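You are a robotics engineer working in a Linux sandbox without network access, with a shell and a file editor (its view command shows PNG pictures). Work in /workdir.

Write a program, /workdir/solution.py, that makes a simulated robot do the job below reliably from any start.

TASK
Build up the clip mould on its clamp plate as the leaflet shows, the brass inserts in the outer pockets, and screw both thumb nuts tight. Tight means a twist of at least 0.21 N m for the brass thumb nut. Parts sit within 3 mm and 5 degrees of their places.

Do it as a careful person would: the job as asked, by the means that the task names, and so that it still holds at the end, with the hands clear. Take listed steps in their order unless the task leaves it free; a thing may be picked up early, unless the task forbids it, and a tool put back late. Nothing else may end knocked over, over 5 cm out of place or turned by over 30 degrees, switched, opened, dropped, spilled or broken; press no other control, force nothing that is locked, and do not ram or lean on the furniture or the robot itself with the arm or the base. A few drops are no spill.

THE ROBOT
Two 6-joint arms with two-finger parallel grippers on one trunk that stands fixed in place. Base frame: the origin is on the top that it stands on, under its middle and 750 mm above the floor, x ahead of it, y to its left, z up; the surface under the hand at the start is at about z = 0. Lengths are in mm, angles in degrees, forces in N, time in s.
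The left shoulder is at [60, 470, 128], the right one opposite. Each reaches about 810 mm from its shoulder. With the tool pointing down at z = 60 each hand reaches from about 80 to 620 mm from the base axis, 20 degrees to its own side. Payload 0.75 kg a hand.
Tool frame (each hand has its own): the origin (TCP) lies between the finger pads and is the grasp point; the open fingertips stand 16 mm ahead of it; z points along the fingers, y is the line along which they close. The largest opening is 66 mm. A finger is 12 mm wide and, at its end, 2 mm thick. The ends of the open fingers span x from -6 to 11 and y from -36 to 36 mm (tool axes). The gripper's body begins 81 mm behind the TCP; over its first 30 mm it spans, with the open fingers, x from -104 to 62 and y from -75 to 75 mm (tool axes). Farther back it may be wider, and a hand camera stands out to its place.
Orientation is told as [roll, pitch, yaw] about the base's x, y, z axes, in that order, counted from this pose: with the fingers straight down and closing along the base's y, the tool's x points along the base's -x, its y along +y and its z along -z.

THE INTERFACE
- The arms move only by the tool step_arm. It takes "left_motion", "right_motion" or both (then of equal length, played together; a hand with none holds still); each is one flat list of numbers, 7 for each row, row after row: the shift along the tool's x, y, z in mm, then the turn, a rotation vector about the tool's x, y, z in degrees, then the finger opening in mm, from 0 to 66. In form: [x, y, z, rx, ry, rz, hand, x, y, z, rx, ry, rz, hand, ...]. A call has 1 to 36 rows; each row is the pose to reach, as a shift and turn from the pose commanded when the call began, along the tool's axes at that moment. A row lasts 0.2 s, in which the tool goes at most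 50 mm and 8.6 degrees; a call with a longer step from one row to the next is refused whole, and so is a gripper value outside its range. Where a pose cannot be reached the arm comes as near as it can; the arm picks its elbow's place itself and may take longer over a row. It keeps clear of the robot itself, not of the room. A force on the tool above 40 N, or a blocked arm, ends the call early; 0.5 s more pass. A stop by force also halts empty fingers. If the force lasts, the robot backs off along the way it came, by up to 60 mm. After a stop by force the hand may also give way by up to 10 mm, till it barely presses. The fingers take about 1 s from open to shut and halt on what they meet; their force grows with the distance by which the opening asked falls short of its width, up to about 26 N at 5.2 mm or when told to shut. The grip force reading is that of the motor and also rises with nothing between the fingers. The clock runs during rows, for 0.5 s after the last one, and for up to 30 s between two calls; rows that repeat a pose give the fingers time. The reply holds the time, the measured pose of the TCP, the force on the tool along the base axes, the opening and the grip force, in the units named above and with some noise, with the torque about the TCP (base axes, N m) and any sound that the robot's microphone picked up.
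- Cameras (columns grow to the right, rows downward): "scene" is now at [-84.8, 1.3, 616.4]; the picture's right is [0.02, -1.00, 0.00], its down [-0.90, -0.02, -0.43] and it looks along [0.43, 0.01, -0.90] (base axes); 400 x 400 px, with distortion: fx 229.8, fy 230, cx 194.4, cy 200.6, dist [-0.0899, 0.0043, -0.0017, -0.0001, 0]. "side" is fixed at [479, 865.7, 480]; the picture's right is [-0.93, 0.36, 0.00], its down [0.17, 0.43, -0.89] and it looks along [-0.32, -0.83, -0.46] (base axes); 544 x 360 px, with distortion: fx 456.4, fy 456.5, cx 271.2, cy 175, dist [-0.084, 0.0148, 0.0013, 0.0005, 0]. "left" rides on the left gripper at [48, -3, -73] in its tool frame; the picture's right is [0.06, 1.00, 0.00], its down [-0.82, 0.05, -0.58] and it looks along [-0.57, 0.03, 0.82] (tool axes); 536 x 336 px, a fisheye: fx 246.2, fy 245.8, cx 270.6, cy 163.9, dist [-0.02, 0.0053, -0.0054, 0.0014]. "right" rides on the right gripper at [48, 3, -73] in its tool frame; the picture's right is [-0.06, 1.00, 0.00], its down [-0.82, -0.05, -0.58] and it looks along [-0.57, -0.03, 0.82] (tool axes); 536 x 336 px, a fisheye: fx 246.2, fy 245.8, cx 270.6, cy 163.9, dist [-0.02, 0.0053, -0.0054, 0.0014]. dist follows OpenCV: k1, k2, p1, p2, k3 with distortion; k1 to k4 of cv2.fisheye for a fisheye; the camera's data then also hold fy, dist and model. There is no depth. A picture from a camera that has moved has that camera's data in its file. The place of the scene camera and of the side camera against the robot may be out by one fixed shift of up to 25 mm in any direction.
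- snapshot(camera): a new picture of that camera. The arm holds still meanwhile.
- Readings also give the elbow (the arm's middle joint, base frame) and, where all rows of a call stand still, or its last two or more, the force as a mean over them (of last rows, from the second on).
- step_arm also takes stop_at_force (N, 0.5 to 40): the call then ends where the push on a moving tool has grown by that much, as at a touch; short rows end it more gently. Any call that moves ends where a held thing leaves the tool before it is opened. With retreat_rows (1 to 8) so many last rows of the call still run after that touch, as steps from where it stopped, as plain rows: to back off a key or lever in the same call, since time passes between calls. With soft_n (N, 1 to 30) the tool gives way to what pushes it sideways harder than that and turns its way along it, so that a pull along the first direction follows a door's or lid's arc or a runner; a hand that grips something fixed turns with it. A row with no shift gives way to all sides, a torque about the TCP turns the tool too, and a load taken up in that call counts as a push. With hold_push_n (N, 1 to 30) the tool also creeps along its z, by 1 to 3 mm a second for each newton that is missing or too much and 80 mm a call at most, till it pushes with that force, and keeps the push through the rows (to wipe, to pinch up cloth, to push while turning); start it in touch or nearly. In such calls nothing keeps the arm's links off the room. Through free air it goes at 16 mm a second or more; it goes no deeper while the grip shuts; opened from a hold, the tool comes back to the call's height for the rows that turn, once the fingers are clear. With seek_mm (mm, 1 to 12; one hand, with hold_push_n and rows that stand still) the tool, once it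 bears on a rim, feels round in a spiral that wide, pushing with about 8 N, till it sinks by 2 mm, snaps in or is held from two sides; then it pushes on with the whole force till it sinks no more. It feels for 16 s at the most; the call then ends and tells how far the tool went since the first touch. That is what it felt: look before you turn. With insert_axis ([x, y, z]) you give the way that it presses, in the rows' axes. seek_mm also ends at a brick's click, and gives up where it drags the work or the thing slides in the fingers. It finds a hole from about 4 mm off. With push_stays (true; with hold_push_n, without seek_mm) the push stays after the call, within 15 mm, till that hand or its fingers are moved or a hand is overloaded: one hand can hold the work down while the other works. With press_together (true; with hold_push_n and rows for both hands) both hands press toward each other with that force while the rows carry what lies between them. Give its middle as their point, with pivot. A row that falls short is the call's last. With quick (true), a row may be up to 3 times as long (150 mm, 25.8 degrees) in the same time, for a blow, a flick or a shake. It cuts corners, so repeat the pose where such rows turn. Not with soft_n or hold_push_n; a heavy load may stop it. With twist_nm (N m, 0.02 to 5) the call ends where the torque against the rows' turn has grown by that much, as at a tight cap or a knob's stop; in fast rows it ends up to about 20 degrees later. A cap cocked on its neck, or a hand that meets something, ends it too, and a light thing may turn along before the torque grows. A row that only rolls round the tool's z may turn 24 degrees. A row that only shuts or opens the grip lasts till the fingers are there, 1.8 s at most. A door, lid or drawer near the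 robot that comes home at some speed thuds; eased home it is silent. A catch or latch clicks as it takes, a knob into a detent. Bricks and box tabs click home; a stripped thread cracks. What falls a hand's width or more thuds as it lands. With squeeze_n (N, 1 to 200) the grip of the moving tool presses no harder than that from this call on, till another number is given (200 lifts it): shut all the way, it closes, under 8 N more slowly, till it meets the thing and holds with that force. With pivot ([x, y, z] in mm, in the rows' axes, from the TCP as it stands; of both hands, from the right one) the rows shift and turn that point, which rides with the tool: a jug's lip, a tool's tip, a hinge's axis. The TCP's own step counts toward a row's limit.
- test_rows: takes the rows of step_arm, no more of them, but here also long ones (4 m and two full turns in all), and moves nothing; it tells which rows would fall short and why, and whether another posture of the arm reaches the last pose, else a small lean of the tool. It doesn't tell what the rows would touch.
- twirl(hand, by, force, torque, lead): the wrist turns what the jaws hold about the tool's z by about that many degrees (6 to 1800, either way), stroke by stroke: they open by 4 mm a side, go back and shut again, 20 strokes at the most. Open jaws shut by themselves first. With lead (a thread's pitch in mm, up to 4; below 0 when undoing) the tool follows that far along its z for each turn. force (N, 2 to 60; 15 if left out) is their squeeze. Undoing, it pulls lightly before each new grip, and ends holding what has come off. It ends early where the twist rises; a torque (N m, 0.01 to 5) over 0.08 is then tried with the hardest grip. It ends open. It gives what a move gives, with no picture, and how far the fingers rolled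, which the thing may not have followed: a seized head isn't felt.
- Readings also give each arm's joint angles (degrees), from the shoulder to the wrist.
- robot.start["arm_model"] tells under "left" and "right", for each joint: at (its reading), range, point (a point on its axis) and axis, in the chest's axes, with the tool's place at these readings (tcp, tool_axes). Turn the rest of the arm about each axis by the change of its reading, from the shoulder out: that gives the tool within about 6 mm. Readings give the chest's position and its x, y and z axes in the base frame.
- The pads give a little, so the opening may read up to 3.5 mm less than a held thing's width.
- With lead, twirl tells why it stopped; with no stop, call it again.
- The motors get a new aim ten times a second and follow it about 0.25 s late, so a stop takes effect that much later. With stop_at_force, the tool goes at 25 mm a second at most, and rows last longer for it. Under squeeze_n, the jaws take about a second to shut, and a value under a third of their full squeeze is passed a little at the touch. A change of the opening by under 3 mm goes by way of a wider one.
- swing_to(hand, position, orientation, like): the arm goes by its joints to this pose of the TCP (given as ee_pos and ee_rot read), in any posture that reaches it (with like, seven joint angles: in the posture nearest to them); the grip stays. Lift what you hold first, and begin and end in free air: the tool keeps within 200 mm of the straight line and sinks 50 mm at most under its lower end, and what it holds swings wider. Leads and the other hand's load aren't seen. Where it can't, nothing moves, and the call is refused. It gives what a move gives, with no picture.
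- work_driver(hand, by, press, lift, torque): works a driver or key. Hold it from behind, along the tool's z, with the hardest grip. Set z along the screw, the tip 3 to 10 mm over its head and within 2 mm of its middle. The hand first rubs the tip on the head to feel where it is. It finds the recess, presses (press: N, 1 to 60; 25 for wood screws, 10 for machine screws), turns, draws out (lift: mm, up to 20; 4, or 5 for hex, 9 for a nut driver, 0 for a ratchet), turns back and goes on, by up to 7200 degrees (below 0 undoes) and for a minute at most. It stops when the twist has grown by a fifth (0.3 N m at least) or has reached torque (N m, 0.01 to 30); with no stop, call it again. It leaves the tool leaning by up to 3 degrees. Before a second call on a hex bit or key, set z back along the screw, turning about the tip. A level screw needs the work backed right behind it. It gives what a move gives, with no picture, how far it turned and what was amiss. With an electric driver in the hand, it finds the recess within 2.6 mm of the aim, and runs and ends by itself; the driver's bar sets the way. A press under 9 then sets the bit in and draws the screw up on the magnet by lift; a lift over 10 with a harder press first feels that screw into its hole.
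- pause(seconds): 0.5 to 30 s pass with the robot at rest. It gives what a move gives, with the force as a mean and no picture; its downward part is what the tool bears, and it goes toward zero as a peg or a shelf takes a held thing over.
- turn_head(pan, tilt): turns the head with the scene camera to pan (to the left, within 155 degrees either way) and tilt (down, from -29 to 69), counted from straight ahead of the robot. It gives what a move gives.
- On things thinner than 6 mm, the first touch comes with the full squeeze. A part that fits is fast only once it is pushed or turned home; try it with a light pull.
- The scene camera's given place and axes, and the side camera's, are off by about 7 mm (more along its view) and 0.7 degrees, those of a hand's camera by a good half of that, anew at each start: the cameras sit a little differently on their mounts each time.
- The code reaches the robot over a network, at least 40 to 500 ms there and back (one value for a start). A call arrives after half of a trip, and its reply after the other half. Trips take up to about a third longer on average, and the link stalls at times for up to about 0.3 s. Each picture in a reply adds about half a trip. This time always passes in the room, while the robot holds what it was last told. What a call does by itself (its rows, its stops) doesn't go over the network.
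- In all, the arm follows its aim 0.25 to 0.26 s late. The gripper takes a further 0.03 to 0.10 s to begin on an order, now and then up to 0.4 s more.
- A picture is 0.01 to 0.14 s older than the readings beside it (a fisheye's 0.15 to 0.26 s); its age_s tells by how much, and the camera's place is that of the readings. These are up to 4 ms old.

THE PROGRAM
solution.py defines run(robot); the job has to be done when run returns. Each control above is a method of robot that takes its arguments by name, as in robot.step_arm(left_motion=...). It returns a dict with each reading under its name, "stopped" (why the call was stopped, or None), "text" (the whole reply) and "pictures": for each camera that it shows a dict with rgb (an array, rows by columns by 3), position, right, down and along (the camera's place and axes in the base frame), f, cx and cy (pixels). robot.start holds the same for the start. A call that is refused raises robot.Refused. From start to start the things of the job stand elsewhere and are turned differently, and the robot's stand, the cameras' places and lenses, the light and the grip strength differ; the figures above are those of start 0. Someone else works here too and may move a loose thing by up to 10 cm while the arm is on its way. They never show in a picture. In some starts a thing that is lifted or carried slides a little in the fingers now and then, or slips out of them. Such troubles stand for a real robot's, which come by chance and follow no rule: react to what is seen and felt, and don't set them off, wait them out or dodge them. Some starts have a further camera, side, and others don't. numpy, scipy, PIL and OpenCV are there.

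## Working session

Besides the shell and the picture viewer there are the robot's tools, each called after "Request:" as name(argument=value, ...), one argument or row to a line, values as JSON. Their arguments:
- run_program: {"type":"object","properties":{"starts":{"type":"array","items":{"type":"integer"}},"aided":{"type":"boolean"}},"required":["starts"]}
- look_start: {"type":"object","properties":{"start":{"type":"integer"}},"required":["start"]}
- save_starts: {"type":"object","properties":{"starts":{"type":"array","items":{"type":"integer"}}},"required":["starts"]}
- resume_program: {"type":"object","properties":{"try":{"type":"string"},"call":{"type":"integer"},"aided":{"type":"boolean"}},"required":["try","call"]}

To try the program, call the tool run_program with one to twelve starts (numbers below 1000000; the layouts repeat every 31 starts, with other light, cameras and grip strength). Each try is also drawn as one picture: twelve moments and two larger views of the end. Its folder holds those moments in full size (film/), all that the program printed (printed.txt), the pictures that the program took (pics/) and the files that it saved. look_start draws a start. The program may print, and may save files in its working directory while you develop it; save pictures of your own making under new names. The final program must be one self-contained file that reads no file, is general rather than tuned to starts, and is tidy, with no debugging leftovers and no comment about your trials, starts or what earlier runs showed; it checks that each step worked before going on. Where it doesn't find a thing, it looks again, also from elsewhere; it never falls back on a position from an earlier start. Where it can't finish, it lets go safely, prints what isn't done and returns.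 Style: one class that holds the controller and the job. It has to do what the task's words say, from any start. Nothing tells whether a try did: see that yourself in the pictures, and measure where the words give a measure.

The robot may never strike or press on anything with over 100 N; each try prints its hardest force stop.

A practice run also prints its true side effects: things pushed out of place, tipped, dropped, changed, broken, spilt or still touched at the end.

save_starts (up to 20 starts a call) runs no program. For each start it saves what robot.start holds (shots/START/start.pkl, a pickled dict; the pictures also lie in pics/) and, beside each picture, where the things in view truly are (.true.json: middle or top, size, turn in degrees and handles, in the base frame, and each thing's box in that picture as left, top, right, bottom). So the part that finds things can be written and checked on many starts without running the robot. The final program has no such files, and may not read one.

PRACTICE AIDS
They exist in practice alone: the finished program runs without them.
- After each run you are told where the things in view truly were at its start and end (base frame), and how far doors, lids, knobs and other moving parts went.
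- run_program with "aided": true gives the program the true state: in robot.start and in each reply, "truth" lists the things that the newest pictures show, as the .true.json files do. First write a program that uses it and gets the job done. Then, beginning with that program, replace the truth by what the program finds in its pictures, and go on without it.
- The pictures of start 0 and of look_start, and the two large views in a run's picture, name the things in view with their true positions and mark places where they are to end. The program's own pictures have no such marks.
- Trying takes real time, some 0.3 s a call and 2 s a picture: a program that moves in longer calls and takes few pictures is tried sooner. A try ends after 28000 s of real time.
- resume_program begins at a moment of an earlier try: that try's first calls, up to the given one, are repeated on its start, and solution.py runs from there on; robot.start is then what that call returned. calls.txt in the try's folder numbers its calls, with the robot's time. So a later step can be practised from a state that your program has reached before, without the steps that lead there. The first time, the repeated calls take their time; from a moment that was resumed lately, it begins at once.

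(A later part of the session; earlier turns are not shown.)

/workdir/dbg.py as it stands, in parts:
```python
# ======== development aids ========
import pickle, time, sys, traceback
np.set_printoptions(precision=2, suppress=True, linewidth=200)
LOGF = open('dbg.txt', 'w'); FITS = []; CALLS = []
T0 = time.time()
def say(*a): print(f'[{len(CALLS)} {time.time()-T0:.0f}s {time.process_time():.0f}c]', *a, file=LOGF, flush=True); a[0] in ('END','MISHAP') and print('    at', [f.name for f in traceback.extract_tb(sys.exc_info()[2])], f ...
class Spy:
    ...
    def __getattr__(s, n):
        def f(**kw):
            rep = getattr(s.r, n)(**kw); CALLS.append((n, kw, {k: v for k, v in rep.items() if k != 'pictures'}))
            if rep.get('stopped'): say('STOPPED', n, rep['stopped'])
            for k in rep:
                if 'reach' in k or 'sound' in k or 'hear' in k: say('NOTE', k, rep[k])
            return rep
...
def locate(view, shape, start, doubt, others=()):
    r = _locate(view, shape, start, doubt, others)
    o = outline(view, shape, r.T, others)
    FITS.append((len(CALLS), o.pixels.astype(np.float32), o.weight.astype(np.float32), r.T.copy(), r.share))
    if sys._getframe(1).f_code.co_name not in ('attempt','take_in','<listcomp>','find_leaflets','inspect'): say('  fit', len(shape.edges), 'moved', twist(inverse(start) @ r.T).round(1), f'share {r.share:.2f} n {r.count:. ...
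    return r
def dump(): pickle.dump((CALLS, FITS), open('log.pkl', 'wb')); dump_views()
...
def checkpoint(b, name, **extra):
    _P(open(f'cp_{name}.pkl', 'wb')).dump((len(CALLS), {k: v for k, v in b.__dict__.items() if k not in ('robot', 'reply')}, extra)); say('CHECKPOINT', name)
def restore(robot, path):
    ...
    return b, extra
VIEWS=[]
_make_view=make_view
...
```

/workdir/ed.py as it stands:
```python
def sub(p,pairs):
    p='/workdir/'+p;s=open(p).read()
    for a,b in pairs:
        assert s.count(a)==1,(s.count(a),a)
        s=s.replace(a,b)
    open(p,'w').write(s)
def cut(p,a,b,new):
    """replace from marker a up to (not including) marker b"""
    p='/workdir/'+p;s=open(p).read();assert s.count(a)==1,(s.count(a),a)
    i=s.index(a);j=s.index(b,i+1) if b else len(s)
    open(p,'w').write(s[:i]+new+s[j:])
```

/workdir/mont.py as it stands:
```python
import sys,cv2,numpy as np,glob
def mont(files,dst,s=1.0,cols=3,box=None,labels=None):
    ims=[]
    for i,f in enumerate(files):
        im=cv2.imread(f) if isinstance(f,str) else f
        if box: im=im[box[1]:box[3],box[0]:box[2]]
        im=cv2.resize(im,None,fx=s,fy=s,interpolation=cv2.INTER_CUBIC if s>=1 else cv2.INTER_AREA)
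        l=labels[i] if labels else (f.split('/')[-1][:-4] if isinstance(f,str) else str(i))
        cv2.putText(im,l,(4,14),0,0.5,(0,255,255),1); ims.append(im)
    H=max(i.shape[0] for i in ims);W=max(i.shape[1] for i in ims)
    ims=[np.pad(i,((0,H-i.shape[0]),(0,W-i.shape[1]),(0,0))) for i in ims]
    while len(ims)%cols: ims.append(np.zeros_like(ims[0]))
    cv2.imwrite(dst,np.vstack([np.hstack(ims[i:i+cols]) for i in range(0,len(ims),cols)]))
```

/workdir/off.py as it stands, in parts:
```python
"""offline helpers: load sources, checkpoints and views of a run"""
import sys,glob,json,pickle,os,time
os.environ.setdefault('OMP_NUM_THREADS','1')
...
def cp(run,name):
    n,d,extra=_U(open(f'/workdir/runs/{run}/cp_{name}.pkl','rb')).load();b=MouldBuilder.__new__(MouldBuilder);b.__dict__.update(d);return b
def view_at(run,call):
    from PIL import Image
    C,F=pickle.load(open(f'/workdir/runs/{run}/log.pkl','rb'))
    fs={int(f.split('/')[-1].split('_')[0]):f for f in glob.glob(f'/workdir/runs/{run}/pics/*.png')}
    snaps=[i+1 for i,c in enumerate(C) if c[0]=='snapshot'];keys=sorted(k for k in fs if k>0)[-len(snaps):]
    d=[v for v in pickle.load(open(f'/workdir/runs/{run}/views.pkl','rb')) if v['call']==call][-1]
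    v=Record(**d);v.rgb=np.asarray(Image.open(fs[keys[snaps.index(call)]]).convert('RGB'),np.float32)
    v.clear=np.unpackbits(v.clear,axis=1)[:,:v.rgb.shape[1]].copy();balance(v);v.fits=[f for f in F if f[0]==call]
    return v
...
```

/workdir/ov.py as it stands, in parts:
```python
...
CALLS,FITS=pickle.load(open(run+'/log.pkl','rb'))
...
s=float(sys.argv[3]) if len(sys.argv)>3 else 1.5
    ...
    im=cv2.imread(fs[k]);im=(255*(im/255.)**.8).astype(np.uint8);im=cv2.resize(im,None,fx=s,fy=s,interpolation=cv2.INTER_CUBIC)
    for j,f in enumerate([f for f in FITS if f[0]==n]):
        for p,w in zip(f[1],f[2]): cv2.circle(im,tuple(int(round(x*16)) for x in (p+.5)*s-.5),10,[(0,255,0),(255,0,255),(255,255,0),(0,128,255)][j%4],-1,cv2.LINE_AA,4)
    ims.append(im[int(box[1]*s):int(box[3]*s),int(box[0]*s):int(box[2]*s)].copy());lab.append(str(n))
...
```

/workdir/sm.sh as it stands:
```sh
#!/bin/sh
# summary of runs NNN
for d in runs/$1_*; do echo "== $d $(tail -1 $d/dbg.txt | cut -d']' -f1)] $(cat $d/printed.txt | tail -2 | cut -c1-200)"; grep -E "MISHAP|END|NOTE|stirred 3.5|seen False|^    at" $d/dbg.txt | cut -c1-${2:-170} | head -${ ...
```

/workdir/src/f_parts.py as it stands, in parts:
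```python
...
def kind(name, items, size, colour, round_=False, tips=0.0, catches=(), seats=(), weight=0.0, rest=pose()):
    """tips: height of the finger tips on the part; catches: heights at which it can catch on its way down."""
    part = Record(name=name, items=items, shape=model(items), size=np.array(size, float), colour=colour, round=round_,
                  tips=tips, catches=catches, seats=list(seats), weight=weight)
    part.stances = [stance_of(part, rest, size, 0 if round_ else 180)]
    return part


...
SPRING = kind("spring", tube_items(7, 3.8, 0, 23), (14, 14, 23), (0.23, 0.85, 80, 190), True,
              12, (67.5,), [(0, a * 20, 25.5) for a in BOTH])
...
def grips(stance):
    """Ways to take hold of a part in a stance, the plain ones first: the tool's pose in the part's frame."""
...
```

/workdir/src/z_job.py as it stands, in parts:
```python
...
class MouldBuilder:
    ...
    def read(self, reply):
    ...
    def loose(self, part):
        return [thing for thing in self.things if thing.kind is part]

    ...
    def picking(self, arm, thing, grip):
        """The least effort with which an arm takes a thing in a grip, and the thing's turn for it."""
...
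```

```bash
cd /workdir; ./sm.sh 022
```

```text
== runs/022_start0 [231 889s 133c] 
[194 779s 125c] seen False [-0.56 -0.54 65.6  -0.23  0.22 -0.18]
== runs/022_start11 [77 383s 68c] 
[48 281s 59c] MISHAP RuntimeError('stopped in row 9 (left hand): the held thing left the tool; the commanded pose is now the measured one')
    at ['persist', 'step', 'deliver', 'fit_part', 'travel', 'follow', 'send', 'play_rows']
== runs/022_start4 [524 1733s 203c] 
[164 670s 104c] seen False [-0.46 -1.23 68.55  0.12  0.01 -0.03]
[267 957s 127c] MISHAP RuntimeError('it does not go in')
    at ['persist', 'step', 'deliver']
[304 1073s 138c] MISHAP RuntimeError('it does not go in')
    at ['persist', 'step', 'deliver']
[383 1342s 169c] seen False [-0.47 -0.22 48.73  0.18  0.13 -0.03]
[475 1599s 188c] MISHAP RuntimeError('it is not where it was')
    at ['persist', 'step', 'fetch', 'sight_thing']
[482 1617s 192c] MISHAP RuntimeError('it is not where it was')
    at ['persist', 'step', 'fetch', 'sight_thing']
== runs/022_start6 [718 2514s 254c] The mould is built up and both thumb nuts are tight.
[140 598s 97c] MISHAP RuntimeError('no hand can get at it')
    at ['persist', 'step', 'fetch', 'plan']
[194 868s 158c] seen False [-1.02  1.82 68.69  0.42 -0.01 -0.12]
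[261 1133s 175c]   stirred 3.5 [ 1.06 -0.42  7.18 -0.47 -0.72  1.73]
[272 1211s 176c]   stirred 3.5 [ 0.62 -0.2   6.98 -0.56 -0.29  1.18]
[274 1216s 176c] MISHAP RuntimeError('it does not go in')
    at ['persist', 'step', 'deliver']
[289 1339s 182c]   stirred 3.5 [-0.78 -1.72  7.21  0.59  0.7  -0.24]
[300 1417s 183c]   stirred 3.5 [-0.96 -0.96  6.98  0.71  0.91  0.71]
[302 1423s 183c] MISHAP RuntimeError('it does not go in')
    at ['persist', 'step', 'deliver']
[406 1747s 216c] seen False [-0.27 -0.51 49.85  0.23  0.15 -0.05]
[471 1938s 230c] MISHAP RuntimeError('it is not between the fingers as it should be')
    at ['persist', 'step', 'deliver', 'fit_part', 'observe', 'check_held']
== runs/022_start7     at ['work', 'assemble', 'add', 'persist'] Gave up: it is not where it was. Not in place: 1 x brass insert, 2 x black insert, 1 x cover plate, 1 x sprue bush, 1 x locating ring, 2 x washer, 2 x thumb nut. Thumb nuts not tight: 2.
[180 808s 126c] MISHAP RuntimeError('it is not where it was')
    at ['persist', 'step', 'fetch', 'sight_thing']
[197 879s 137c] seen False [-0.35 -0.43 68.05 -0.01  0.07  0.02]
[240 1072s 145c]   stirred 3.5 [ 8.82 -0.09 22.79 -0.1  -1.57 -0.09]
[242 1082s 145c] MISHAP RuntimeError('it does not go in')
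    at ['persist', 'step', 'deliver']
[247 1108s 149c] NOTE right hand out of reach, approached as far as the arm can row 5 (row 5: the arm can't take that pose from this posture; short by 5.0 mm and 1.0 degr
[247 1108s 149c] MISHAP RuntimeError('right hand out of reach, approached as far as the arm can')
    at ['persist', 'step', 'deliver', 'set_down', 'move', 'follow', 'send', 'play_rows']
[289 1329s 163c]   stirred 3.5 [ 9.17  0.68 18.69 -0.46 -1.64  0.08]
[291 1338s 163c] MISHAP RuntimeError('it does not go in')
    at ['persist', 'step', 'deliver']
[296 1360s 166c] NOTE right hand out of reach, approached as far as the arm can row 4 (row 4: the arm can't take that pose from this posture; short by 14.0 mm and 3.0 deg
[296 1360s 166c] MISHAP RuntimeError('right hand out of reach, approached as far as the arm can')
== runs/022_start9 [316 1241s 191c] 
[210 858s 126c] seen False [-1.11  0.12 67.88 -0.09 -0.13 -0.1 ]
[229 914s 133c] MISHAP RuntimeError('it is not where it was')
    at ['persist', 'step', 'fetch', 'sight_thing']
```

```bash
cd /workdir && free -m; cat /sys/fs/cgroup/memory.max /sys/fs/cgroup/memory.events 2>/dev/null; dmesg 2>/dev/null | tail -5; for s in 0 4 11 9; do ls runs/022_start$s | tr '\n' ' '; tail -c 300 runs/022_start$s/printed.txt; tail -2 runs/022_start$s/calls.txt | cut -c1-200; ls -l --time-style=full-iso runs/022_start$s/dbg.txt; done; df -h /workdir | tail -1
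```

```text
               total        used        free      shared  buff/cache   available
Mem:            3984         345        3668          13         189        3638
Swap:              0           0           0
calls.txt cp_brass1.pkl cp_core0.pkl cp_ejector0.pkl cp_map.pkl cp_spacer0.pkl cp_spacer1.pkl cp_spring0.pkl cp_spring1.pkl dbg.txt film film.png pics printed.txt solution.py 230 506.0 s step_arm
231 506.1 s snapshot
-rw-r--r-- 1 agent agent 15869 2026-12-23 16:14:15.669241469 +0000 runs/022_start0/dbg.txt
calls.txt cp_black0.pkl cp_black1.pkl cp_brass0.pkl cp_brass1.pkl cp_core0.pkl cp_cover0.pkl cp_ejector0.pkl cp_locating0.pkl cp_map.pkl cp_spacer0.pkl cp_spacer1.pkl cp_spring0.pkl cp_spring1.pkl cp_sprue0.pkl cp_washer1.pkl dbg.txt film film.png pics printed.txt solution.py 524 1008.3 s snapshot
525 1011.0 s step_arm
-rw-r--r-- 1 agent agent 39532 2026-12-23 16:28:47.933283168 +0000 runs/022_start4/dbg.txt
calls.txt cp_map.pkl cp_spacer1.pkl dbg.txt film film.png pics printed.txt solution.py 131 474.3 s step_arm
132 474.6 s snapshot
-rw-r--r-- 1 agent agent 4248 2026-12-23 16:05:47.977217198 +0000 runs/022_start11/dbg.txt
calls.txt cp_black1.pkl cp_brass0.pkl cp_brass1.pkl cp_core0.pkl cp_ejector0.pkl cp_map.pkl cp_spacer0.pkl cp_spacer1.pkl cp_spring0.pkl cp_spring1.pkl dbg.txt film film.png pics printed.txt solution.py 315 737.5 s step_arm
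316 737.7 s snapshot
-rw-r--r-- 1 agent agent 21122 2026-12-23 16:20:06.025258218 +0000 runs/022_start9/dbg.txt
/dev/vda        252G  4.0G   78G   5% /
```

```bash
cd /workdir && python - <<'E'
from ed import *
cut('dbg.py','VIEWS=[]',None,'''VIEWS=[];LAST=[]
_make_view=make_view
def flush_views():
    while LAST:
        v=LAST.pop(0);VIEWS.append(dict(call=v.call,T=v.T,f=v.f,c=v.c,k=v.k,fisheye=v.fisheye,clear=zlib.compress(np.packbits(v.clear,axis=1).tobytes()),shape=v.clear.shape))
def make_view(p):
    flush_views();v=_make_view(p);v.call=len(CALLS);LAST.append(v);return v
def dump_views(): flush_views();pickle.dump(VIEWS,open('views.pkl','wb'))
''')
sub('dbg.py',[("import pickle, time, sys, traceback","import pickle, time, sys, traceback, zlib, resource\ncv2.setNumThreads(1)\nclass Cap(Exception): pass"),
("            rep = getattr(s.r, n)(**kw);","            if time.time() - T0 > CAP: raise Cap()\n            rep = getattr(s.r, n)(**kw);"),
("T0 = time.time()","T0 = time.time(); CAP = 3600"),
("{k: v for k, v in rep.items() if k != 'pictures'}","{k: v for k, v in rep.items() if k not in ('pictures', 'text')}"),
("say('CHECKPOINT', name)","say('CHECKPOINT', name, resource.getrusage(0).ru_maxrss // 1024, 'MB'); dump()"),
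("o.pixels.astype(np.float32), o.weight.astype(np.float32), r.T.copy(), r.share))","o.pixels.astype(np.float32), None, r.T.copy(), r.share))"),
("    FITS.append(","    who = sys._getframe(1).f_code.co_name\n    if who == 'attempt' and FITS and FITS[-1][0] == len(CALLS) and FITS[-1][5] == who:\n        if FITS[-1][4] > r.share: return r\n        FITS.pop()\n    FITS.append("),
("r.T.copy(), r.share))","r.T.copy(), r.share, who))"),
])
sub('off.py',[("v.clear=np.unpackbits(v.clear,axis=1)[:,:v.rgb.shape[1]].copy()","v.clear=np.unpackbits(np.frombuffer(zlib.decompress(v.clear),np.uint8).reshape(v.shape[0],-1) if isinstance(v.clear,bytes) else v.clear,axis=1)[:,:v.rgb.shape[1]].copy()"),("import sys,glob,json,pickle,os,time","import sys,glob,json,pickle,os,time,zlib")])
sub('ov.py',[("for p,w in zip(f[1],f[2]):","for p in f[1]:")])
E
cat > seg.sh <<'E'
#!/bin/sh
# seg.sh RUN from to : dbg lines by call number, without fit lines unless $4
awk -v a=$2 -v b=$3 -v f=${4:-0} '{n=substr($1,2)+0} /^\[/ && n>=a && n<=b && (f || $4!="fit") && $4!="CHECKPOINT" {$2="";$3="";print}' runs/$1/dbg.txt | sed 's/\[ */[/g;s/  */ /g' | cut -c1-170
E
chmod +x seg.sh; ./seg.sh 022_start6 138 345 | grep -v "in hand"
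```

```text
[140 inspect spring 0.99 25 [-0.38 0.51 -0.34 -0.48 -0.24 -0. ]
[140 ===== spring
[140 MISHAP RuntimeError('no hand can get at it')
[161 plan spring right [78. -17.] cost 4.4 w 14.0 lean 12 turn 330 (0, -20, 25.5) up True
[163 plan spring right [78. -17.] cost 4.4 w 14.0 lean 12 turn 330 (0, -20, 25.5) up True
[166 gripping at [-0.26 -0.09 -0.18 0.09 -0.06 0.03]
[167 opening 12.2 14.0
[169 held [6.28 -0.57 26.41 0.15 11.97 -0.01] seating 3.5 turn 270 best 2.3 right
[171 seen True [0.76 -1.85 55.94 -0.18 -0.08 -0.03]
[173 seen True [0.1 -0.4 48.28 -0.23 -0.1 -0.13]
[173 settled [0.1 -0.4 48.28 -0.23 -0.1 -0.13]
[174 at 42.0 [0.58 0.24 39.34 -0.23 -0.11 0.13]
[175 down [1.03 0.13 0.05 0.03 -0.03 -0.16]
[176 seen True [1.04 0.37 0.04 -0.28 -0.35 -0.19]
[180 inspect spring 1.00 23 [0.11 -0.72 0.53 0.53 0.1 0. ]
[180 ===== core plate
[180 plan core plate left [345. 286.] cost 4.1 w 56.0 lean 0 turn 0 (0, 0, 50) up True
[183 plan core plate left [344. 287.] cost 4.1 w 56.0 lean 0 turn 0 (0, 0, 50) up True
[186 gripping at [0.52 -0.4 -0.78 0.08 0.27 -0.12]
[187 opening 55.9 56.0
[189 held [2.82 -0.01 20.27 0.14 0.24 0.11] seating 4.2 turn 180 best 0.4 right
[191 seen True [-1.08 -98.27 80.1 0.6 -0.12 -0.19]
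[194 seen False [-1.02 1.82 68.69 0.42 -0.01 -0.12]
[195 settled [-0.54 -0.47 68.93 0.12 -0.1 0.35]
[196 at 62.3 [-0.78 0.45 55.02 -0.12 0.18 -0.11]
[198 at 37.5 [-0.24 0.2 33.31 -0.02 0.1 -0.03]
[200 at 24.0 [-0.63 0.17 17.82 0.32 0.06 0.05]
[201 at 17.5 [-0.59 0.17 13.22 0.2 0.08 -0.01]
[202 down [-0.17 0.21 0.11 0.25 -0.11 0.07]
[203 seen True [0.79 0.19 1.47 0.45 -0.22 0.09]
[207 inspect core plate 0.97 273 [-0.45 0.13 0.48 -0.16 0.13 0.15]
[207 ===== brass insert
[207 plan brass insert right [274. -260.] cost 0.3 w 34.0 lean 0 turn 0 (-41, 0, 60) up True
[210 plan brass insert right [274. -260.] cost 0.3 w 34.0 lean 0 turn 0 (-41, 0, 60) up True
[213 gripping at [0.22 -0.2 -0.91 -0.09 -0.17 -0.39]
[214 opening 33.7 34.0
[216 held [3.45 -0.21 26.79 -0.09 0.59 0.17] seating 4.0 turn 0 best 5.4 right
[218 seen True [-0.91 -0.83 28.55 0.22 -0.38 -0.31]
[220 seen True [0.34 0.18 18.52 -0.09 0.21 -0.16]
[220 settled [0.34 0.18 18.52 -0.09 0.21 -0.16]
[221 at 14.000000000000007 [0.53 -0.28 8.94 -0.01 0.11 -0.09]
[222 at 8.000000000000007 [0.21 -0.42 4.06 0.07 0.12 -0.08]
[223 down [0.55 -0.52 -0.68 0. -0.08 -0.09]
[224 seen True [1.14 -0.63 5.53 0.21 -21.34 -0. ]
[228 seen True [-1.09 2.35 22.75 -0.11 21.54 -0.02]
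[230 seen True [0.5 0.23 18.81 -0.02 -0.11 -0.24]
[230 settled [0.5 0.23 18.81 -0.02 -0.11 -0.24]
[231 at 14.0 [-0.05 0.16 8.8 0.16 0.18 -0.14]
[232 at 8.0 [0.68 -0.13 3.57 0.13 0.16 -0.11]
[233 down [0.76 -0.02 -0.34 0.06 -0.02 -0.09]
[234 seen True [0.32 0.09 -0.37 0.08 0.7 -0.23]
[238 inspect brass insert 0.99 69 [0.2 0.05 -0.08 0.14 -0.02 0.28]
[238 ===== brass insert
[238 plan brass insert right [59. -88.] cost 5.4 w 20.0 lean 0 turn 180 (41, 0, 60) up True
[240 plan brass insert right [58. -88.] cost 5.4 w 20.0 lean 0 turn 180 (41, 0, 60) up True
[245 gripping at [0.15 -0.05 -0.19 0. 0.09 0.15]
[246 opening 19.0 20.0
[248 held [0.22 3.45 25. -0.85 0.96 89.85] seating 10.6 turn 180 best 5.4 left
[250 seen True [-0.12 -1.18 27.36 0.2 -0.31 -0.07]
[252 seen True [-0.48 -0.52 21.51 -1.81 -0.06 0.11]
[255 settled [0.08 -0.23 19.33 -0.35 -0.68 -0.32]
[256 at 14.0 [-0.37 -0.91 13.42 -0.09 0.13 0.26]
[257 stirred 1.5 [0.92 -0.65 7.9 -0.5 -0.56 0.88]
[258 at 8.0 [0.58 -0.46 7.69 0.05 -0.14 0.36]
[259 stirred 1.5 [0.91 -0.34 7.45 -0.14 -0.38 0.85]
[260 stirred 2.5 [0.85 -0.37 7.16 -0.34 -0.39 1.6 ]
[261 stirred 3.5 [1.06 -0.42 7.18 -0.47 -0.72 1.73]
[265 seen True [0.06 -0.34 27.68 -0.67 0.15 -0.27]
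[267 seen True [0.02 0.18 19.9 -0.4 0.24 -0.37]
[267 settled [0.02 0.18 19.9 -0.4 0.24 -0.37]
[268 at 14.0 [-0.25 -0.43 11.7 -0.38 0.23 -0.18]
[269 at 8.0 [0.2 -0.25 7.36 0.02 0.14 0.07]
[270 stirred 1.5 [0.44 -0.06 7.06 -0.06 -0.01 0.54]
[271 stirred 2.5 [0.46 -0.06 7.06 -0.31 -0.14 1. ]
[272 stirred 3.5 [0.62 -0.2 6.98 -0.56 -0.29 1.18]
[274 MISHAP RuntimeError('it does not go in')
[276 held [0.24 2.66 24.96 0.96 -0.54 90.54] seating 11.2 turn 0 best 5.4 left
[279 seen True [0.44 2.27 27.56 0.27 0.28 -0.01]
[281 seen True [0.2 1.16 18.58 0.3 0.18 0.03]
[284 settled [-0.46 0.77 19.85 0.02 0.38 -0. ]
[285 at 14.0 [-0.01 -1.63 11.43 -0.07 0.04 -0.1 ]
[286 at 8.0 [-0.78 -1.65 7.25 -0.06 0.09 -0.35]
[287 stirred 1.5 [-0.59 -1.73 7.33 0.19 0.17 -0.38]
[288 stirred 2.5 [-1.04 -1.44 7.28 0.39 0.49 -0.31]
[289 stirred 3.5 [-0.78 -1.72 7.21 0.59 0.7 -0.24]
[293 seen True [-0.17 0.75 30.22 -0.98 -0.3 0.48]
[295 seen True [0.19 -0.57 21.86 -0.46 -0.25 0.08]
[295 settled [0.19 -0.57 21.86 -0.46 -0.25 0.08]
[296 at 14.0 [-0.8 -0.62 9.44 0.07 0.38 -0.06]
[297 at 8.0 [-0.54 -0.93 7.19 -0. 0.2 -0.12]
[298 stirred 1.5 [-0.52 -1.08 7.12 0.18 0.35 0.19]
[299 stirred 2.5 [-0.69 -1.07 7.06 0.46 0.53 0.57]
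[300 stirred 3.5 [-0.96 -0.96 6.98 0.71 0.91 0.71]
[302 MISHAP RuntimeError('it does not go in')
[304 held [0.07 2.31 25.39 1.29 -1.28 90.33] seating 12.1 turn 180 best 5.4 left
[304 relay (np.float64(1.455570330697504), 120, 60, 330)
[308 set down [-0.18 -0.73 0. 0.02 0.15 0.09]
[311 plan brass insert left [119. 59.] cost 0.2 w 34.0 lean 0 turn 0 (41, 0, 60) up True
[314 plan brass insert left [118. 58.] cost 0.2 w 34.0 lean 0 turn 0 (41, 0, 60) up True
[317 gripping at [0.19 -0.51 -1.17 -0.03 -0.23 0.03]
[318 opening 33.7 34.0
[320 held [3.63 0.07 26.5 -0. 1.15 -0.14] seating 4.5 turn 180 best 5.4 left
[322 seen True [-2.17 -0.03 27.45 -0.08 0.49 0.62]
[324 seen True [-1.51 -0.35 17.55 -0.23 0.43 0.02]
[325 settled [-0.25 -0.65 17.09 -0.14 0.11 -0.15]
[326 at 14.000000000000007 [-0.4 -0.49 9.74 -0.13 0.06 -0.23]
[327 at 8.000000000000007 [0.44 -0.37 3.73 -0.15 0.02 -0.24]
[328 down [0.93 -0.31 -0.7 -0.1 -0.07 -0.25]
[329 seen True [1.05 0.65 5.72 -0.22 -19.68 -0.28]
[333 seen True [-0.34 -1.35 21.65 1.72 14.67 0.25]
[335 seen True [-0.05 0.34 19.12 -0.05 0.53 -0.22]
[335 settled [-0.05 0.34 19.12 -0.05 0.53 -0.22]
[336 at 14.0 [0.59 -0.05 12.27 -0.07 -0.01 0.01]
[337 stirred 1.5 [0.35 0.47 5.92 -0.34 0.58 0.02]
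[338 at 8.0 [0.56 -0.57 2.43 -0.03 0.1 -0.01]
[339 down [0.8 -0.38 -0.52 -0.05 -0.07 0.04]
[340 seen True [-1.07 -0.29 1.58 -0.03 2.79 0.1 ]
[344 inspect brass insert 0.99 70 [-0.38 0.16 0.48 -0.11 -0.12 0.07]
[344 ===== black insert
[344 plan black insert right [192. -310.] cost 0.1 w 34.0 lean 0 turn 0 (-17, 0, 60) up True
```

```bash
cd /workdir && ./seg.sh 022_start6 384 730 | grep -v "in hand\|settled\|gripping\|^.[0-9]* opening\|^.[0-9]* at " | cut -c1-140; grep things runs/022_start6/dbg.txt;  ./seg.sh 022_start6 100 140 | grep -v "in hand\|settled\|gripping\|^.[0-9]* opening\|^.[0-9]* at " | cut -c1-140
```

```text
[384 seen True [1.55 0.62 3.05 0.4 0.62 0.08]
[388 inspect black insert 0.66 57 [-1.56 -0.95 13.2 0.47 -0.39 -0.02]
[390 inspect black insert 0.85 62 [0.07 0.07 1.02 0.31 -0.24 0.19]
[390 ===== cover plate
[390 plan cover plate right [342. 25.] cost 3.0 w 56.0 lean 0 turn 180 (0, 0, 68) up True
[393 plan cover plate right [343. 25.] cost 3.0 w 56.0 lean 0 turn 180 (0, 0, 68) up True
[400 held [4.45 -0.24 18.24 0.06 -0.09 -0.08] seating 2.0 turn 0 best 0.3 right
[403 seen True [-0.78 99.69 57.22 -0.31 0.19 -0.03]
[406 seen False [-0.27 -0.51 49.85 0.23 0.15 -0.05]
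[411 down [0. -0.38 -0.21 -0.11 -0.15 0.17]
[412 seen True [4.01 0.1 0.21 -0.04 -0.2 0.13]
[416 inspect cover plate 0.78 101 [2.3 0.12 -0.07 0.51 -0.58 0.12]
[416 ===== sprue bush
[416 plan sprue bush right [427. -154.] cost 0.1 w 24.0 lean 0 turn 60 (0, 0, 78.5) up True
[418 plan sprue bush right [425. -154.] cost 0.1 w 24.0 lean 0 turn 60 (0, 0, 78.5) up True
[425 held [3.57 -0.12 29.56 0.2 -0.75 0.02] seating 5.1 turn 330 best 4.7 right
[427 seen True [-3.03 -2.07 25.49 -0.16 0.34 -0.02]
[429 seen True [-0.09 -0.37 15.82 0.2 -0.02 -0.07]
[431 stirred 1.5 [1.1 -0.21 5.05 0.18 -0.07 -0.08]
[432 down [0.89 0.51 -0.52 0.17 -0.46 -0.03]
[433 seen True [0.5 0.04 -1.08 0.48 0.59 0.01]
[437 inspect sprue bush 0.80 45 [-0.09 -0.01 -0.66 0.44 0.34 0. ]
[437 ===== locating ring
[437 plan locating ring right [124. -124.] cost 0.2 w 48.0 lean 0 turn 30 (0, 0, 90) up True
[439 plan locating ring right [125. -124.] cost 0.2 w 48.0 lean 0 turn 30 (0, 0, 90) up True
[445 held [4.15 -0.11 17.04 0.08 0.11 0.02] seating 5.9 turn 0 best 4.6 right
[447 seen True [-0.5 -0.66 29.44 -0.06 -0.56 0.11]
[449 seen True [0.18 -0.74 19.87 0.21 -0.33 0.15]
[451 down [-0.12 -0. 0.31 -0.04 -0.15 0.26]
[452 seen True [-0.48 -0.06 0.86 -0.09 -0.83 0.3 ]
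[456 inspect locating ring 0.70 38 [-0.38 -0.08 0.9 0.15 -0.58 -0. ]
[456 ===== washer
[456 plan washer right [344. -335.] cost 0.2 w 26.0 lean 0 turn 330 (-66.0, 0, 90) up True
[458 plan washer right [344. -334.] cost 0.2 w 26.0 lean 0 turn 330 (-66.0, 0, 90) up True
[464 held [2.87 0.01 17.07 -0.11 1.04 0.02] seating 6.3 turn 330 best 6.8 right
[466 seen True [0.59 -1.44 38.66 -0.19 -0.19 0.03]
[468 seen True [0.79 -0.09 28.59 -0.2 -0.26 0.26]
[470 down [0.96 -0.12 -1.99 -0.19 -0.14 0.12]
[471 MISHAP RuntimeError('it is not between the fingers as it should be')
[473 held [2.64 0. 17.49 -0.04 1.29 0.01] seating 5.7 turn 330 best 6.8 right
[475 seen True [-0.86 -1.95 37.21 -0.03 -0.61 -0.23]
[477 seen True [-0.66 -0.36 27.91 -0.12 -0.37 -0.09]
[479 down [0.65 0.01 -1.74 -0.04 -0.44 0.09]
[480 seen True [-2.42 0.27 2.28 0.27 -1.4 0.13]
[484 inspect washer 0.84 42 [-0.5 0.58 -0.18 -0.29 -0.78 -0. ]
[484 ===== washer
[484 plan washer right [394. -243.] cost 0.2 w 26.0 lean 0 turn 330 (66.0, 0, 90) up True
[486 plan washer right [394. -243.] cost 0.2 w 26.0 lean 0 turn 330 (66.0, 0, 90) up True
[495 held [4.05 -0.08 16.8 -0.05 0.66 0.01] seating 6.6 turn 300 best 6.8 right
[497 seen True [-0.35 -0.03 45.29 0.89 2.85 -0.1 ]
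[499 seen True [0.22 -0.94 25.19 -0.04 -0.8 -0.22]
[504 down [0.99 0.17 -0.6 0.08 -0.05 -0.12]
[505 MISHAP RuntimeError('it is not between the fingers as it should be')
[507 held [3.41 0.12 16.77 -0.52 -2.06 0.01] seating 7.3 turn 270 best 6.8 right
[509 seen True [1.03 -0.07 34.59 -0.37 1.35 0.11]
[511 seen True [0.08 0.81 27.43 -0.26 0.56 0.26]
[514 down [0.73 0.68 -2.03 -0.02 -0.14 0.08]
[515 seen True [-0.31 0.83 -0.68 -0.41 3.5 0.1 ]
[519 inspect washer 0.65 32 [0.69 0.19 -1.19 0.09 -0.24 0. ]
[519 ===== thumb nut
[519 plan thumb nut right [299. -402.] cost 0.0 w 30.0 lean 0 turn 0 (-66.0, 0, 104.5) up True
[521 plan thumb nut right [299. -401.] cost 0.0 w 30.0 lean 0 turn 30 (-66.0, 0, 104.5) up True
[530 held [3.05 -0.07 22.77 -0.11 0.2 0.01] seating 0.1 turn 330 best 0.0 right
[532 seen True [0.6 0. 21.38 -0.01 4.25 -0.04]
[534 seen True [0.84 0.3 11.48 -0.04 0.06 -0.23]
[537 down [0.43 -0.21 -0.37 -0.04 -0.01 0.13]
[538 seen True [0.18 0.08 -0.63 -0.22 0.44 0.15]
[542 inspect thumb nut 0.96 79 [0.12 0.01 -0.3 -0.29 -0.14 0. ]
[542 ===== thumb nut
[542 plan thumb nut right [107. -347.] cost 6.3 w 30.0 lean 12 turn 60 (66.0, 0, 104.5) up True
[544 plan thumb nut right [108. -347.] cost 6.3 w 30.0 lean 12 turn 60 (66.0, 0, 104.5) up True
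[552 held [6.05 -0.25 21.11 -0.06 12.39 0.04] seating 3.4 turn 240 best 0.0 left
[554 seen True [-1.91 0.35 20.99 -0.26 -0.38 0.22]
[556 seen True [-0.44 -0.34 10.85 -0.19 -0.15 -0.15]
[558 down [-0.76 0.34 -0.2 0.13 0.21 -0.03]
[559 seen True [-0.68 0.34 -0.16 -0.11 0.24 -0.03]
[563 inspect thumb nut 0.94 71 [0.09 0.56 0.28 -0.5 0.37 0. ]
[563 ===== screw -66.0
[568 nut [-65.89 -0.08 104.18 -0.25 -0.47 0. ] 0.74
[575 stroke 0.06 27.4
[579 nut [-65.73 -0.11 103.14 0.03 -0.05 0. ] 0.83
[583 stroke 0.06 27.4
[587 nut [-65.98 0.04 101.46 -0.81 -0.42 0. ] 0.76
[590 stroke 0.06 27.4
[594 nut [-65.94 -0.06 100.61 -0.7 -0.12 0. ] 0.80
[596 stroke 0.1 27.4
[600 nut [-65.96 -0.06 98.91 -0.89 -0.16 -0. ] 0.82
[603 stroke 0.01 27.4
[607 nut [-65.81 -0.1 97.91 -0.4 -0.07 0. ] 0.78
[609 stroke 0.01 27.4
[613 nut [-65.78 -0.06 96.64 -0.76 -0.05 -0. ] 0.89
[640 twists [0.07 0.06 0.01 0.06 0.05 0.04 0.04 0.1 0.02 0.05 0.02 0.05 0.04 0.03 0.03 0.09 0.01 0.05 0.08 0.13 0.16 0.2 0.22 0.26 0.28 0.4 
[645 nut [-65.83 -0.07 95.39 -0.88 -0.08 0. ] 0.84
[648 twists [0.55 0.52]
[652 ===== screw 66.0
[659 nut [65.97 0.27 104.75 -0.37 -0.55 0. ] 0.83
[662 stroke 0.07 29.6
[666 nut [66.29 0.04 103.55 -0.04 -0.02 0. ] 0.80
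[672 stroke 0.06 29.6
[676 nut [66.36 0.15 102.16 0.09 0.01 -0. ] 0.76
[678 stroke 0.03 29.6
[682 nut [66.17 0.16 101.26 -0.11 -0.03 0. ] 0.75
[684 stroke 0.06 28.6
[688 nut [66.18 0.13 100.07 -0.08 -0.03 -0. ] 0.75
[694 stroke 0.05 27.7
[698 nut [66.33 0.09 98.13 0.02 0.43 -0. ] 0.76
[700 stroke 0.03 27.4
[704 nut [66.29 0.19 97.07 -0.35 0.08 0. ] 0.78
[708 stroke 0.17 28.9
[712 nut [66.38 0.16 95.6 0.21 0.97 0. ] 0.80
[718 twists [-0.02 0.51 0.62]
[40 249s 55c] things [('spring', 509.0, 150.0), ('ejector plate', 128.0, 297.0), ('spring', 77.0, -21.0), ('cover plate', 343.0, 26.0), ('spacer', 433.0, 6.0), ('core plate', 345.0, 286.0), ('spacer', 240.0, 146.0), ('stand', 368.0, -289.0), ('washer', 393.0, -243.0), ('brass insert', 57.0, -88.0), ('black insert', 336.0, -136.0), ('washer', 343.0, -333.0), ('sprue bush', 426.0, -155.0), ('thumb nut', 300.0, -401.0), ('locating ring', 125.0, -124.0), ('brass insert', 275.0, -261.0), ('thumb nut', 107.0, -347.0), ('black insert', 194.0, -312.0)]
[100 plan ejector plate left [127. 297.] cost 1.1 w 56.0 lean 0 turn 180 (0, 0, 16) up True
[108 held [3.59 0.06 17.93 -0.12 0.17 -0.12] seating 5.9 turn 180 best 4.2 right
[110 seen True [-0.45 -98.96 53.31 -0.33 0.12 0.11]
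[113 seen True [-0.49 -1. 21.19 -0.07 -0.17 0.25]
[116 down [-0.22 0.19 0.69 -0.14 0.21 0.01]
[117 seen True [-0.4 -0.04 0.83 -0.08 -0.3 -0.01]
[121 inspect ejector plate 0.82 170 [0.04 0.05 0.38 -0.08 1.13 -0.05]
[121 ===== spring
[121 plan spring left [509. 150.] cost 4.9 w 14.0 lean 12 turn 270 (0, 20, 25.5) up True
[123 plan spring left [508. 150.] cost 4.8 w 14.0 lean 12 turn 270 (0, 20, 25.5) up True
[129 held [0.96 -0.11 27.91 0.1 -12.45 -0.01] seating 4.0 turn 270 best 2.5 right
[131 seen True [-0.32 0.45 50.98 0.45 0.81 -0.42]
[133 seen True [-0.39 -0.2 48.11 0.07 -0.29 0.24]
[135 down [-0.41 -0.51 0.27 -0.19 -0.13 0.32]
[136 seen True [-0.4 -0.6 0.08 0.11 0.38 0.33]
[140 inspect spring 0.99 25 [-0.38 0.51 -0.34 -0.48 -0.24 -0. ]
[140 ===== spring
[140 MISHAP RuntimeError('no hand can get at it')
```

```bash
cd /workdir && python - <<'E'
from off import *
b=cp('022_start6','spring1')
print([(t.kind.name,t.T[:2,3].round(),t.stance.upright,round(t.distance)) for t in b.things],[T[:2,3] for s,T in b.leaflets])
for t in b.loose(SPRING):
    for arm in b.arms: print(t.T[:2,3],arm.name,[b.picking(arm,t,g) for g in grips(t.stance)])
E
./seg.sh 022_start7 170 420 | grep -v "in hand\|settled\|gripping\|^.[0-9]* opening" | cut -c1-140
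```

```text
[('spring', array([ 77., -21.]), False, 2000), ('core plate', array([345., 286.]), True, 385), ('stand', array([ 368., -289.]), True, 409), ('washer', array([ 393., -243.]), True, 397), ('brass insert', array([ 57., -88.]), True, 443), ('black insert', array([ 336., -136.]), True, 367), ('washer', array([ 343., -333.]), True, 427), ('sprue bush', array([ 426., -155.]), True, 387), ('thumb nut', array([ 300., -401.]), True, 366), ('locating ring', array([ 125., -124.]), True, 380), ('brass insert', array([ 275., -261.]), True, 419), ('thumb nut', array([ 107., -347.]), True, 390), ('black insert', array([ 194., -312.]), True, 397), ('cover plate', array([343.,  25.]), True, 287)] [array([ 481.03, -107.36]), array([ 424.45, -589.05])]
[ 76.94 -20.74] left [(inf, 0)]
[ 76.94 -20.74] right [(inf, 0)]
[172 inspect spring 0.97 18 [-0.46 -0.78 0.64 0.65 -0.39 0. ]
[174 inspect spring 0.96 16 [-0.56 -0.72 0.76 0.63 -0.46 -0. ]
[176 inspect spring 0.99 20 [-0.52 -0.82 0.4 0.58 -0.4 0. ]
[176 ===== core plate
[176 plan core plate left [424. 229.] cost 0.2 w 56.0 lean 0 turn 180 (0, 0, 50) up True
[178 plan core plate left [424. 228.] cost 0.2 w 56.0 lean 0 turn 180 (0, 0, 50) up True
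[180 MISHAP RuntimeError('it is not where it was')
[183 plan core plate left [471. 298.] cost 0.2 w 56.0 lean 0 turn 180 (0, 0, 50) up True
[185 plan core plate left [472. 298.] cost 0.2 w 56.0 lean 0 turn 180 (0, 0, 50) up True
[192 held [2.66 0.15 18.78 -0.26 0.33 -0.01] seating 0.7 turn 180 best 0.4 left
[194 seen True [-0.78 -99.76 74.39 0.35 0.1 -0.35]
[197 seen False [-0.35 -0.43 68.05 -0.01 0.07 0.02]
[198 at 62.3 [-0.18 0.01 58.13 0.01 -0.04 -0.14]
[200 at 37.5 [-0.23 0.17 34.36 0.07 -0.13 -0.01]
[202 at 24.0 [-0.24 0.11 20.33 -0.01 -0.14 0.04]
[203 at 17.5 [0.01 0.14 14.53 -0. -0.15 0.03]
[204 down [0.1 0.13 -0.52 0.23 -0. -0.03]
[205 seen True [0.92 0.07 0.3 0.25 -0.14 0.03]
[209 inspect core plate 0.99 251 [-0.17 -0.19 0.33 -0.35 0.25 -0.01]
[209 ===== brass insert
[209 plan brass insert right [194. -259.] cost 0.1 w 34.0 lean 0 turn 0 (-41, 0, 60) up True
[212 plan brass insert right [193. -258.] cost 0.1 w 34.0 lean 0 turn 0 (-41, 0, 60) up True
[218 held [4.5 -0.6 25.78 -0.12 1.23 0.04] seating 5.5 turn 0 best 5.4 right
[220 seen True [0.59 0.72 27.43 -0.11 0.56 -0.22]
[222 seen True [0.02 0.69 19.22 -0.07 0.13 -0.32]
[223 at 14.0 [-0.23 0.63 8.21 -0.02 -0. 0.12]
[224 at 8.0 [0.35 0.23 4.54 -0.03 -0.23 -0.06]
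[225 down [0.83 -0.06 -0.62 0.03 -0.21 -0.11]
[226 seen True [10.98 0.49 5.63 -0.1 13.68 -0.04]
[230 seen True [2.99 0.04 31.45 0.12 -0.01 0.02]
[232 seen True [6.99 0.19 27.21 -0.12 2.4 -0.18]
[237 at 14.000000000000021 [6.6 1.22 26.4 -0.79 -2.2 0.21]
[238 stirred 1.5 [6.96 -1.05 26.75 -0.93 -2.27 0.08]
[239 stirred 2.5 [7.39 -2.04 26.57 -0.89 -2.09 -0.01]
[240 stirred 3.5 [8.82 -0.09 22.79 -0.1 -1.57 -0.09]
[242 MISHAP RuntimeError('it does not go in')
[244 held [-14.62 -0.31 11.83 -0.12 -16.87 0.85] seating inf turn 0 best 5.4 right
[244 relay (np.float64(5.07735256937903), 100, -60, 90)
[247 NOTE right hand out of reach, approached as far as the arm can row 5 (row 5: the arm can't take that pose from this posture; short by 5
[247 MISHAP RuntimeError('right hand out of reach, approached as far as the arm can')
[249 held [-18.86 -0.42 23.9 0.02 -38.95 0.7 ] seating 21.8 turn 0 best 5.4 right
[249 relay (np.float64(10.640627079843092), 80, -120, 90)
[253 set down [4.79 -1.78 4.35 -0.08 -1.52 -0.17]
[256 plan brass insert right [82. -115.] cost 0.0 w 34.0 lean 0 turn 0 (-41, 0, 60) up True
[258 plan brass insert right [81. -119.] cost 0.0 w 34.0 lean 0 turn 0 (-41, 0, 60) up True
[265 held [3.76 -0.51 24.95 -0.36 1.24 0.26] seating 6.7 turn 0 best 5.4 right
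[267 seen True [0.49 2.29 27.68 0.2 0.17 -0.07]
[269 seen True [0.27 1.98 19.96 0.11 0.24 -0.09]
[272 at 14.0 [0.9 0.5 9.56 0.07 0.18 0.03]
[273 at 8.0 [0.9 0.17 3.97 0.05 0.17 0.02]
[274 down [1.22 0.01 -0.55 0.06 -0.08 0.15]
[275 seen True [11.21 0.61 5.37 0.14 13.61 0.09]
[279 seen True [2.85 0.43 30.95 0.14 -0.23 -0.13]
[281 seen True [4.02 0.75 27.45 -0.17 9.3 -0.07]
[286 at 14.0 [4.12 2.06 25.5 -0.59 -1.77 0.24]
[287 stirred 1.5 [6.11 0.89 23.99 -0.66 -1.88 0.24]
[288 stirred 2.5 [7.62 0.36 20.41 -0.54 -1.7 0.09]
[289 stirred 3.5 [9.17 0.68 18.69 -0.46 -1.64 0.08]
[291 MISHAP RuntimeError('it does not go in')
[293 held [-13.34 0.02 10.85 -0.55 -23.21 0.7 ] seating inf turn 0 best 5.4 right
[293 relay (np.float64(6.670964880708159), 100, -60, 90)
[296 NOTE right hand out of reach, approached as far as the arm can row 4 (row 4: the arm can't take that pose from this posture; short by 1
[296 MISHAP RuntimeError('right hand out of reach, approached as far as the arm can')
[298 held [-17.86 0.05 18.28 -0.29 -48.71 0.57] seating inf turn 0 best 5.4 right
[298 relay (np.float64(13.00275265701968), 80, -100, 90)
[302 set down [6.56 0.77 7.44 0.23 -1.99 0.6 ]
[305 plan brass insert right [79. -93.] cost 0.0 w 34.0 lean 0 turn 0 (-41, 0, 60) up True
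[307 plan brass insert right [79. -95.] cost 0.0 w 34.0 lean 0 turn 0 (-41, 0, 60) up True
[314 held [2.94 -0.49 25.4 -0.32 1.29 0.11] seating 6.1 turn 0 best 5.4 right
[316 seen True [-0.8 -1.21 27.42 0.19 -0.13 -0.5 ]
[318 seen True [-1.32 -0.56 19.44 0.03 0.37 -0.23]
[320 at 14.000000000000007 [-0.04 0.05 9.9 0.03 0.13 0.05]
[321 at 8.000000000000007 [0.4 -0.12 4.29 -0. 0.03 0.06]
[322 down [0.81 -0.39 -0.6 -0.01 -0.01 0.13]
[323 seen True [9.53 -1.87 6.94 0.14 15.05 0.12]
[327 seen True [1.79 0.77 29.85 -0. -1.34 0.52]
[329 seen True [6.72 1.57 27.17 0.35 2.56 0.16]
[334 at 14.000000000000014 [6.52 1.51 26.9 -0.79 -2.17 0.1 ]
[335 stirred 1.5 [6.56 -0.32 27.03 -0.86 -2.08 0.03]
[336 stirred 2.5 [8.53 -1.52 26.08 -0.82 -2.1 -0.11]
[337 stirred 3.5 [10.45 -1.15 21.85 -0.43 -1.81 -0.18]
[339 MISHAP RuntimeError('it does not go in')
[341 held [-15.24 0.71 10.4 -0.85 -16.25 -0.06] seating inf turn 0 best 5.4 right
[341 relay (np.float64(4.914125357684228), 100, -60, 90)
[344 NOTE right hand out of reach, approached as far as the arm can row 5 (row 5: the arm can't take that pose from this posture; short by 1
[344 MISHAP RuntimeError('right hand out of reach, approached as far as the arm can')
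[346 held [-21.05 1.01 21.29 -0.54 -42.24 -0.18] seating inf turn 0 best 5.4 right
[346 relay (np.float64(11.395252670181407), 80, -100, 90)
[350 STOPPED step_arm stopped in row 3 (right hand): the force on the tool passed its limit at 48 N (the readings are from after the stop); 
[350 MISHAP RuntimeError('stopped in row 3 (right hand): the force on the tool passed its limit at 48 N (the readings are from after the sto
[352 held [-21.1 1.2 21.12 -0.49 -42.39 -0.22] seating inf turn 0 best 5.4 right
[352 relay (np.float64(11.433234589955916), 80, -100, 90)
[356 set down [-2.01 -2.6 -0.52 -0.35 0.96 -0.81]
[359 plan brass insert right [83. -102.] cost 0.0 w 34.0 lean 0 turn 0 (-41, 0, 60) up True
[361 MISHAP RuntimeError('it is not where it was')
[362 plan brass insert right [219. -204.] cost 0.1 w 34.0 lean 0 turn 0 (-41, 0, 60) up True
[364 plan brass insert right [219. -204.] cost 0.1 w 34.0 lean 0 turn 0 (-41, 0, 60) up True
[370 held [3.19 -0.45 25.11 -0.51 1.13 0.29] seating 6.6 turn 0 best 5.4 right
[372 seen True [-0.44 1.57 28.83 0.23 0.16 -0.13]
[374 seen True [0. 1.32 19.59 0.14 0.36 -0.09]
[377 at 14.000000000000007 [0.08 0.55 9.83 0.03 -0.08 -0.11]
[378 at 8.000000000000007 [0.55 0.3 4.02 -0.04 -0.32 -0.15]
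[379 down [0.59 0.6 -0.9 0.05 -0.33 -0.02]
[380 seen True [2.19 0.25 4.27 0.2 -23.87 0.16]
[384 inspect brass insert 1.00 68 [0.25 0.12 -0.72 -0.15 0.05 0.15]
[384 ===== brass insert
```

```bash
cd /workdir && python - <<'E'
import subprocess
s=open('ov.py').read()
s=s.replace("for j,f in enumerate([f for f in FITS if f[0]==n]):","ff=[f for f in FITS if f[0]==n]\n    if len(ff)>5: ff=[max(ff[:-1],key=lambda f:f[4]),ff[-1]]\n    for j,f in enumerate(ff if len(sys.argv)<7 else []):")
open('ov.py','w').write(s)
E
python ov.py 022_start7 222,226,230 2.2 170,40,370,230 3 && cp v/a.png v/b.png && python ov.py 022_start6 468,471,505,412,384,388 2.2 170,40,370,230 3 && python -c "
import cv2,numpy as np
a,b=cv2.imread('v/b.png'),cv2.imread('v/a.png');cv2.imwrite('v/a.png',np.vstack([a,b]))"
```

```text
(no output)
```

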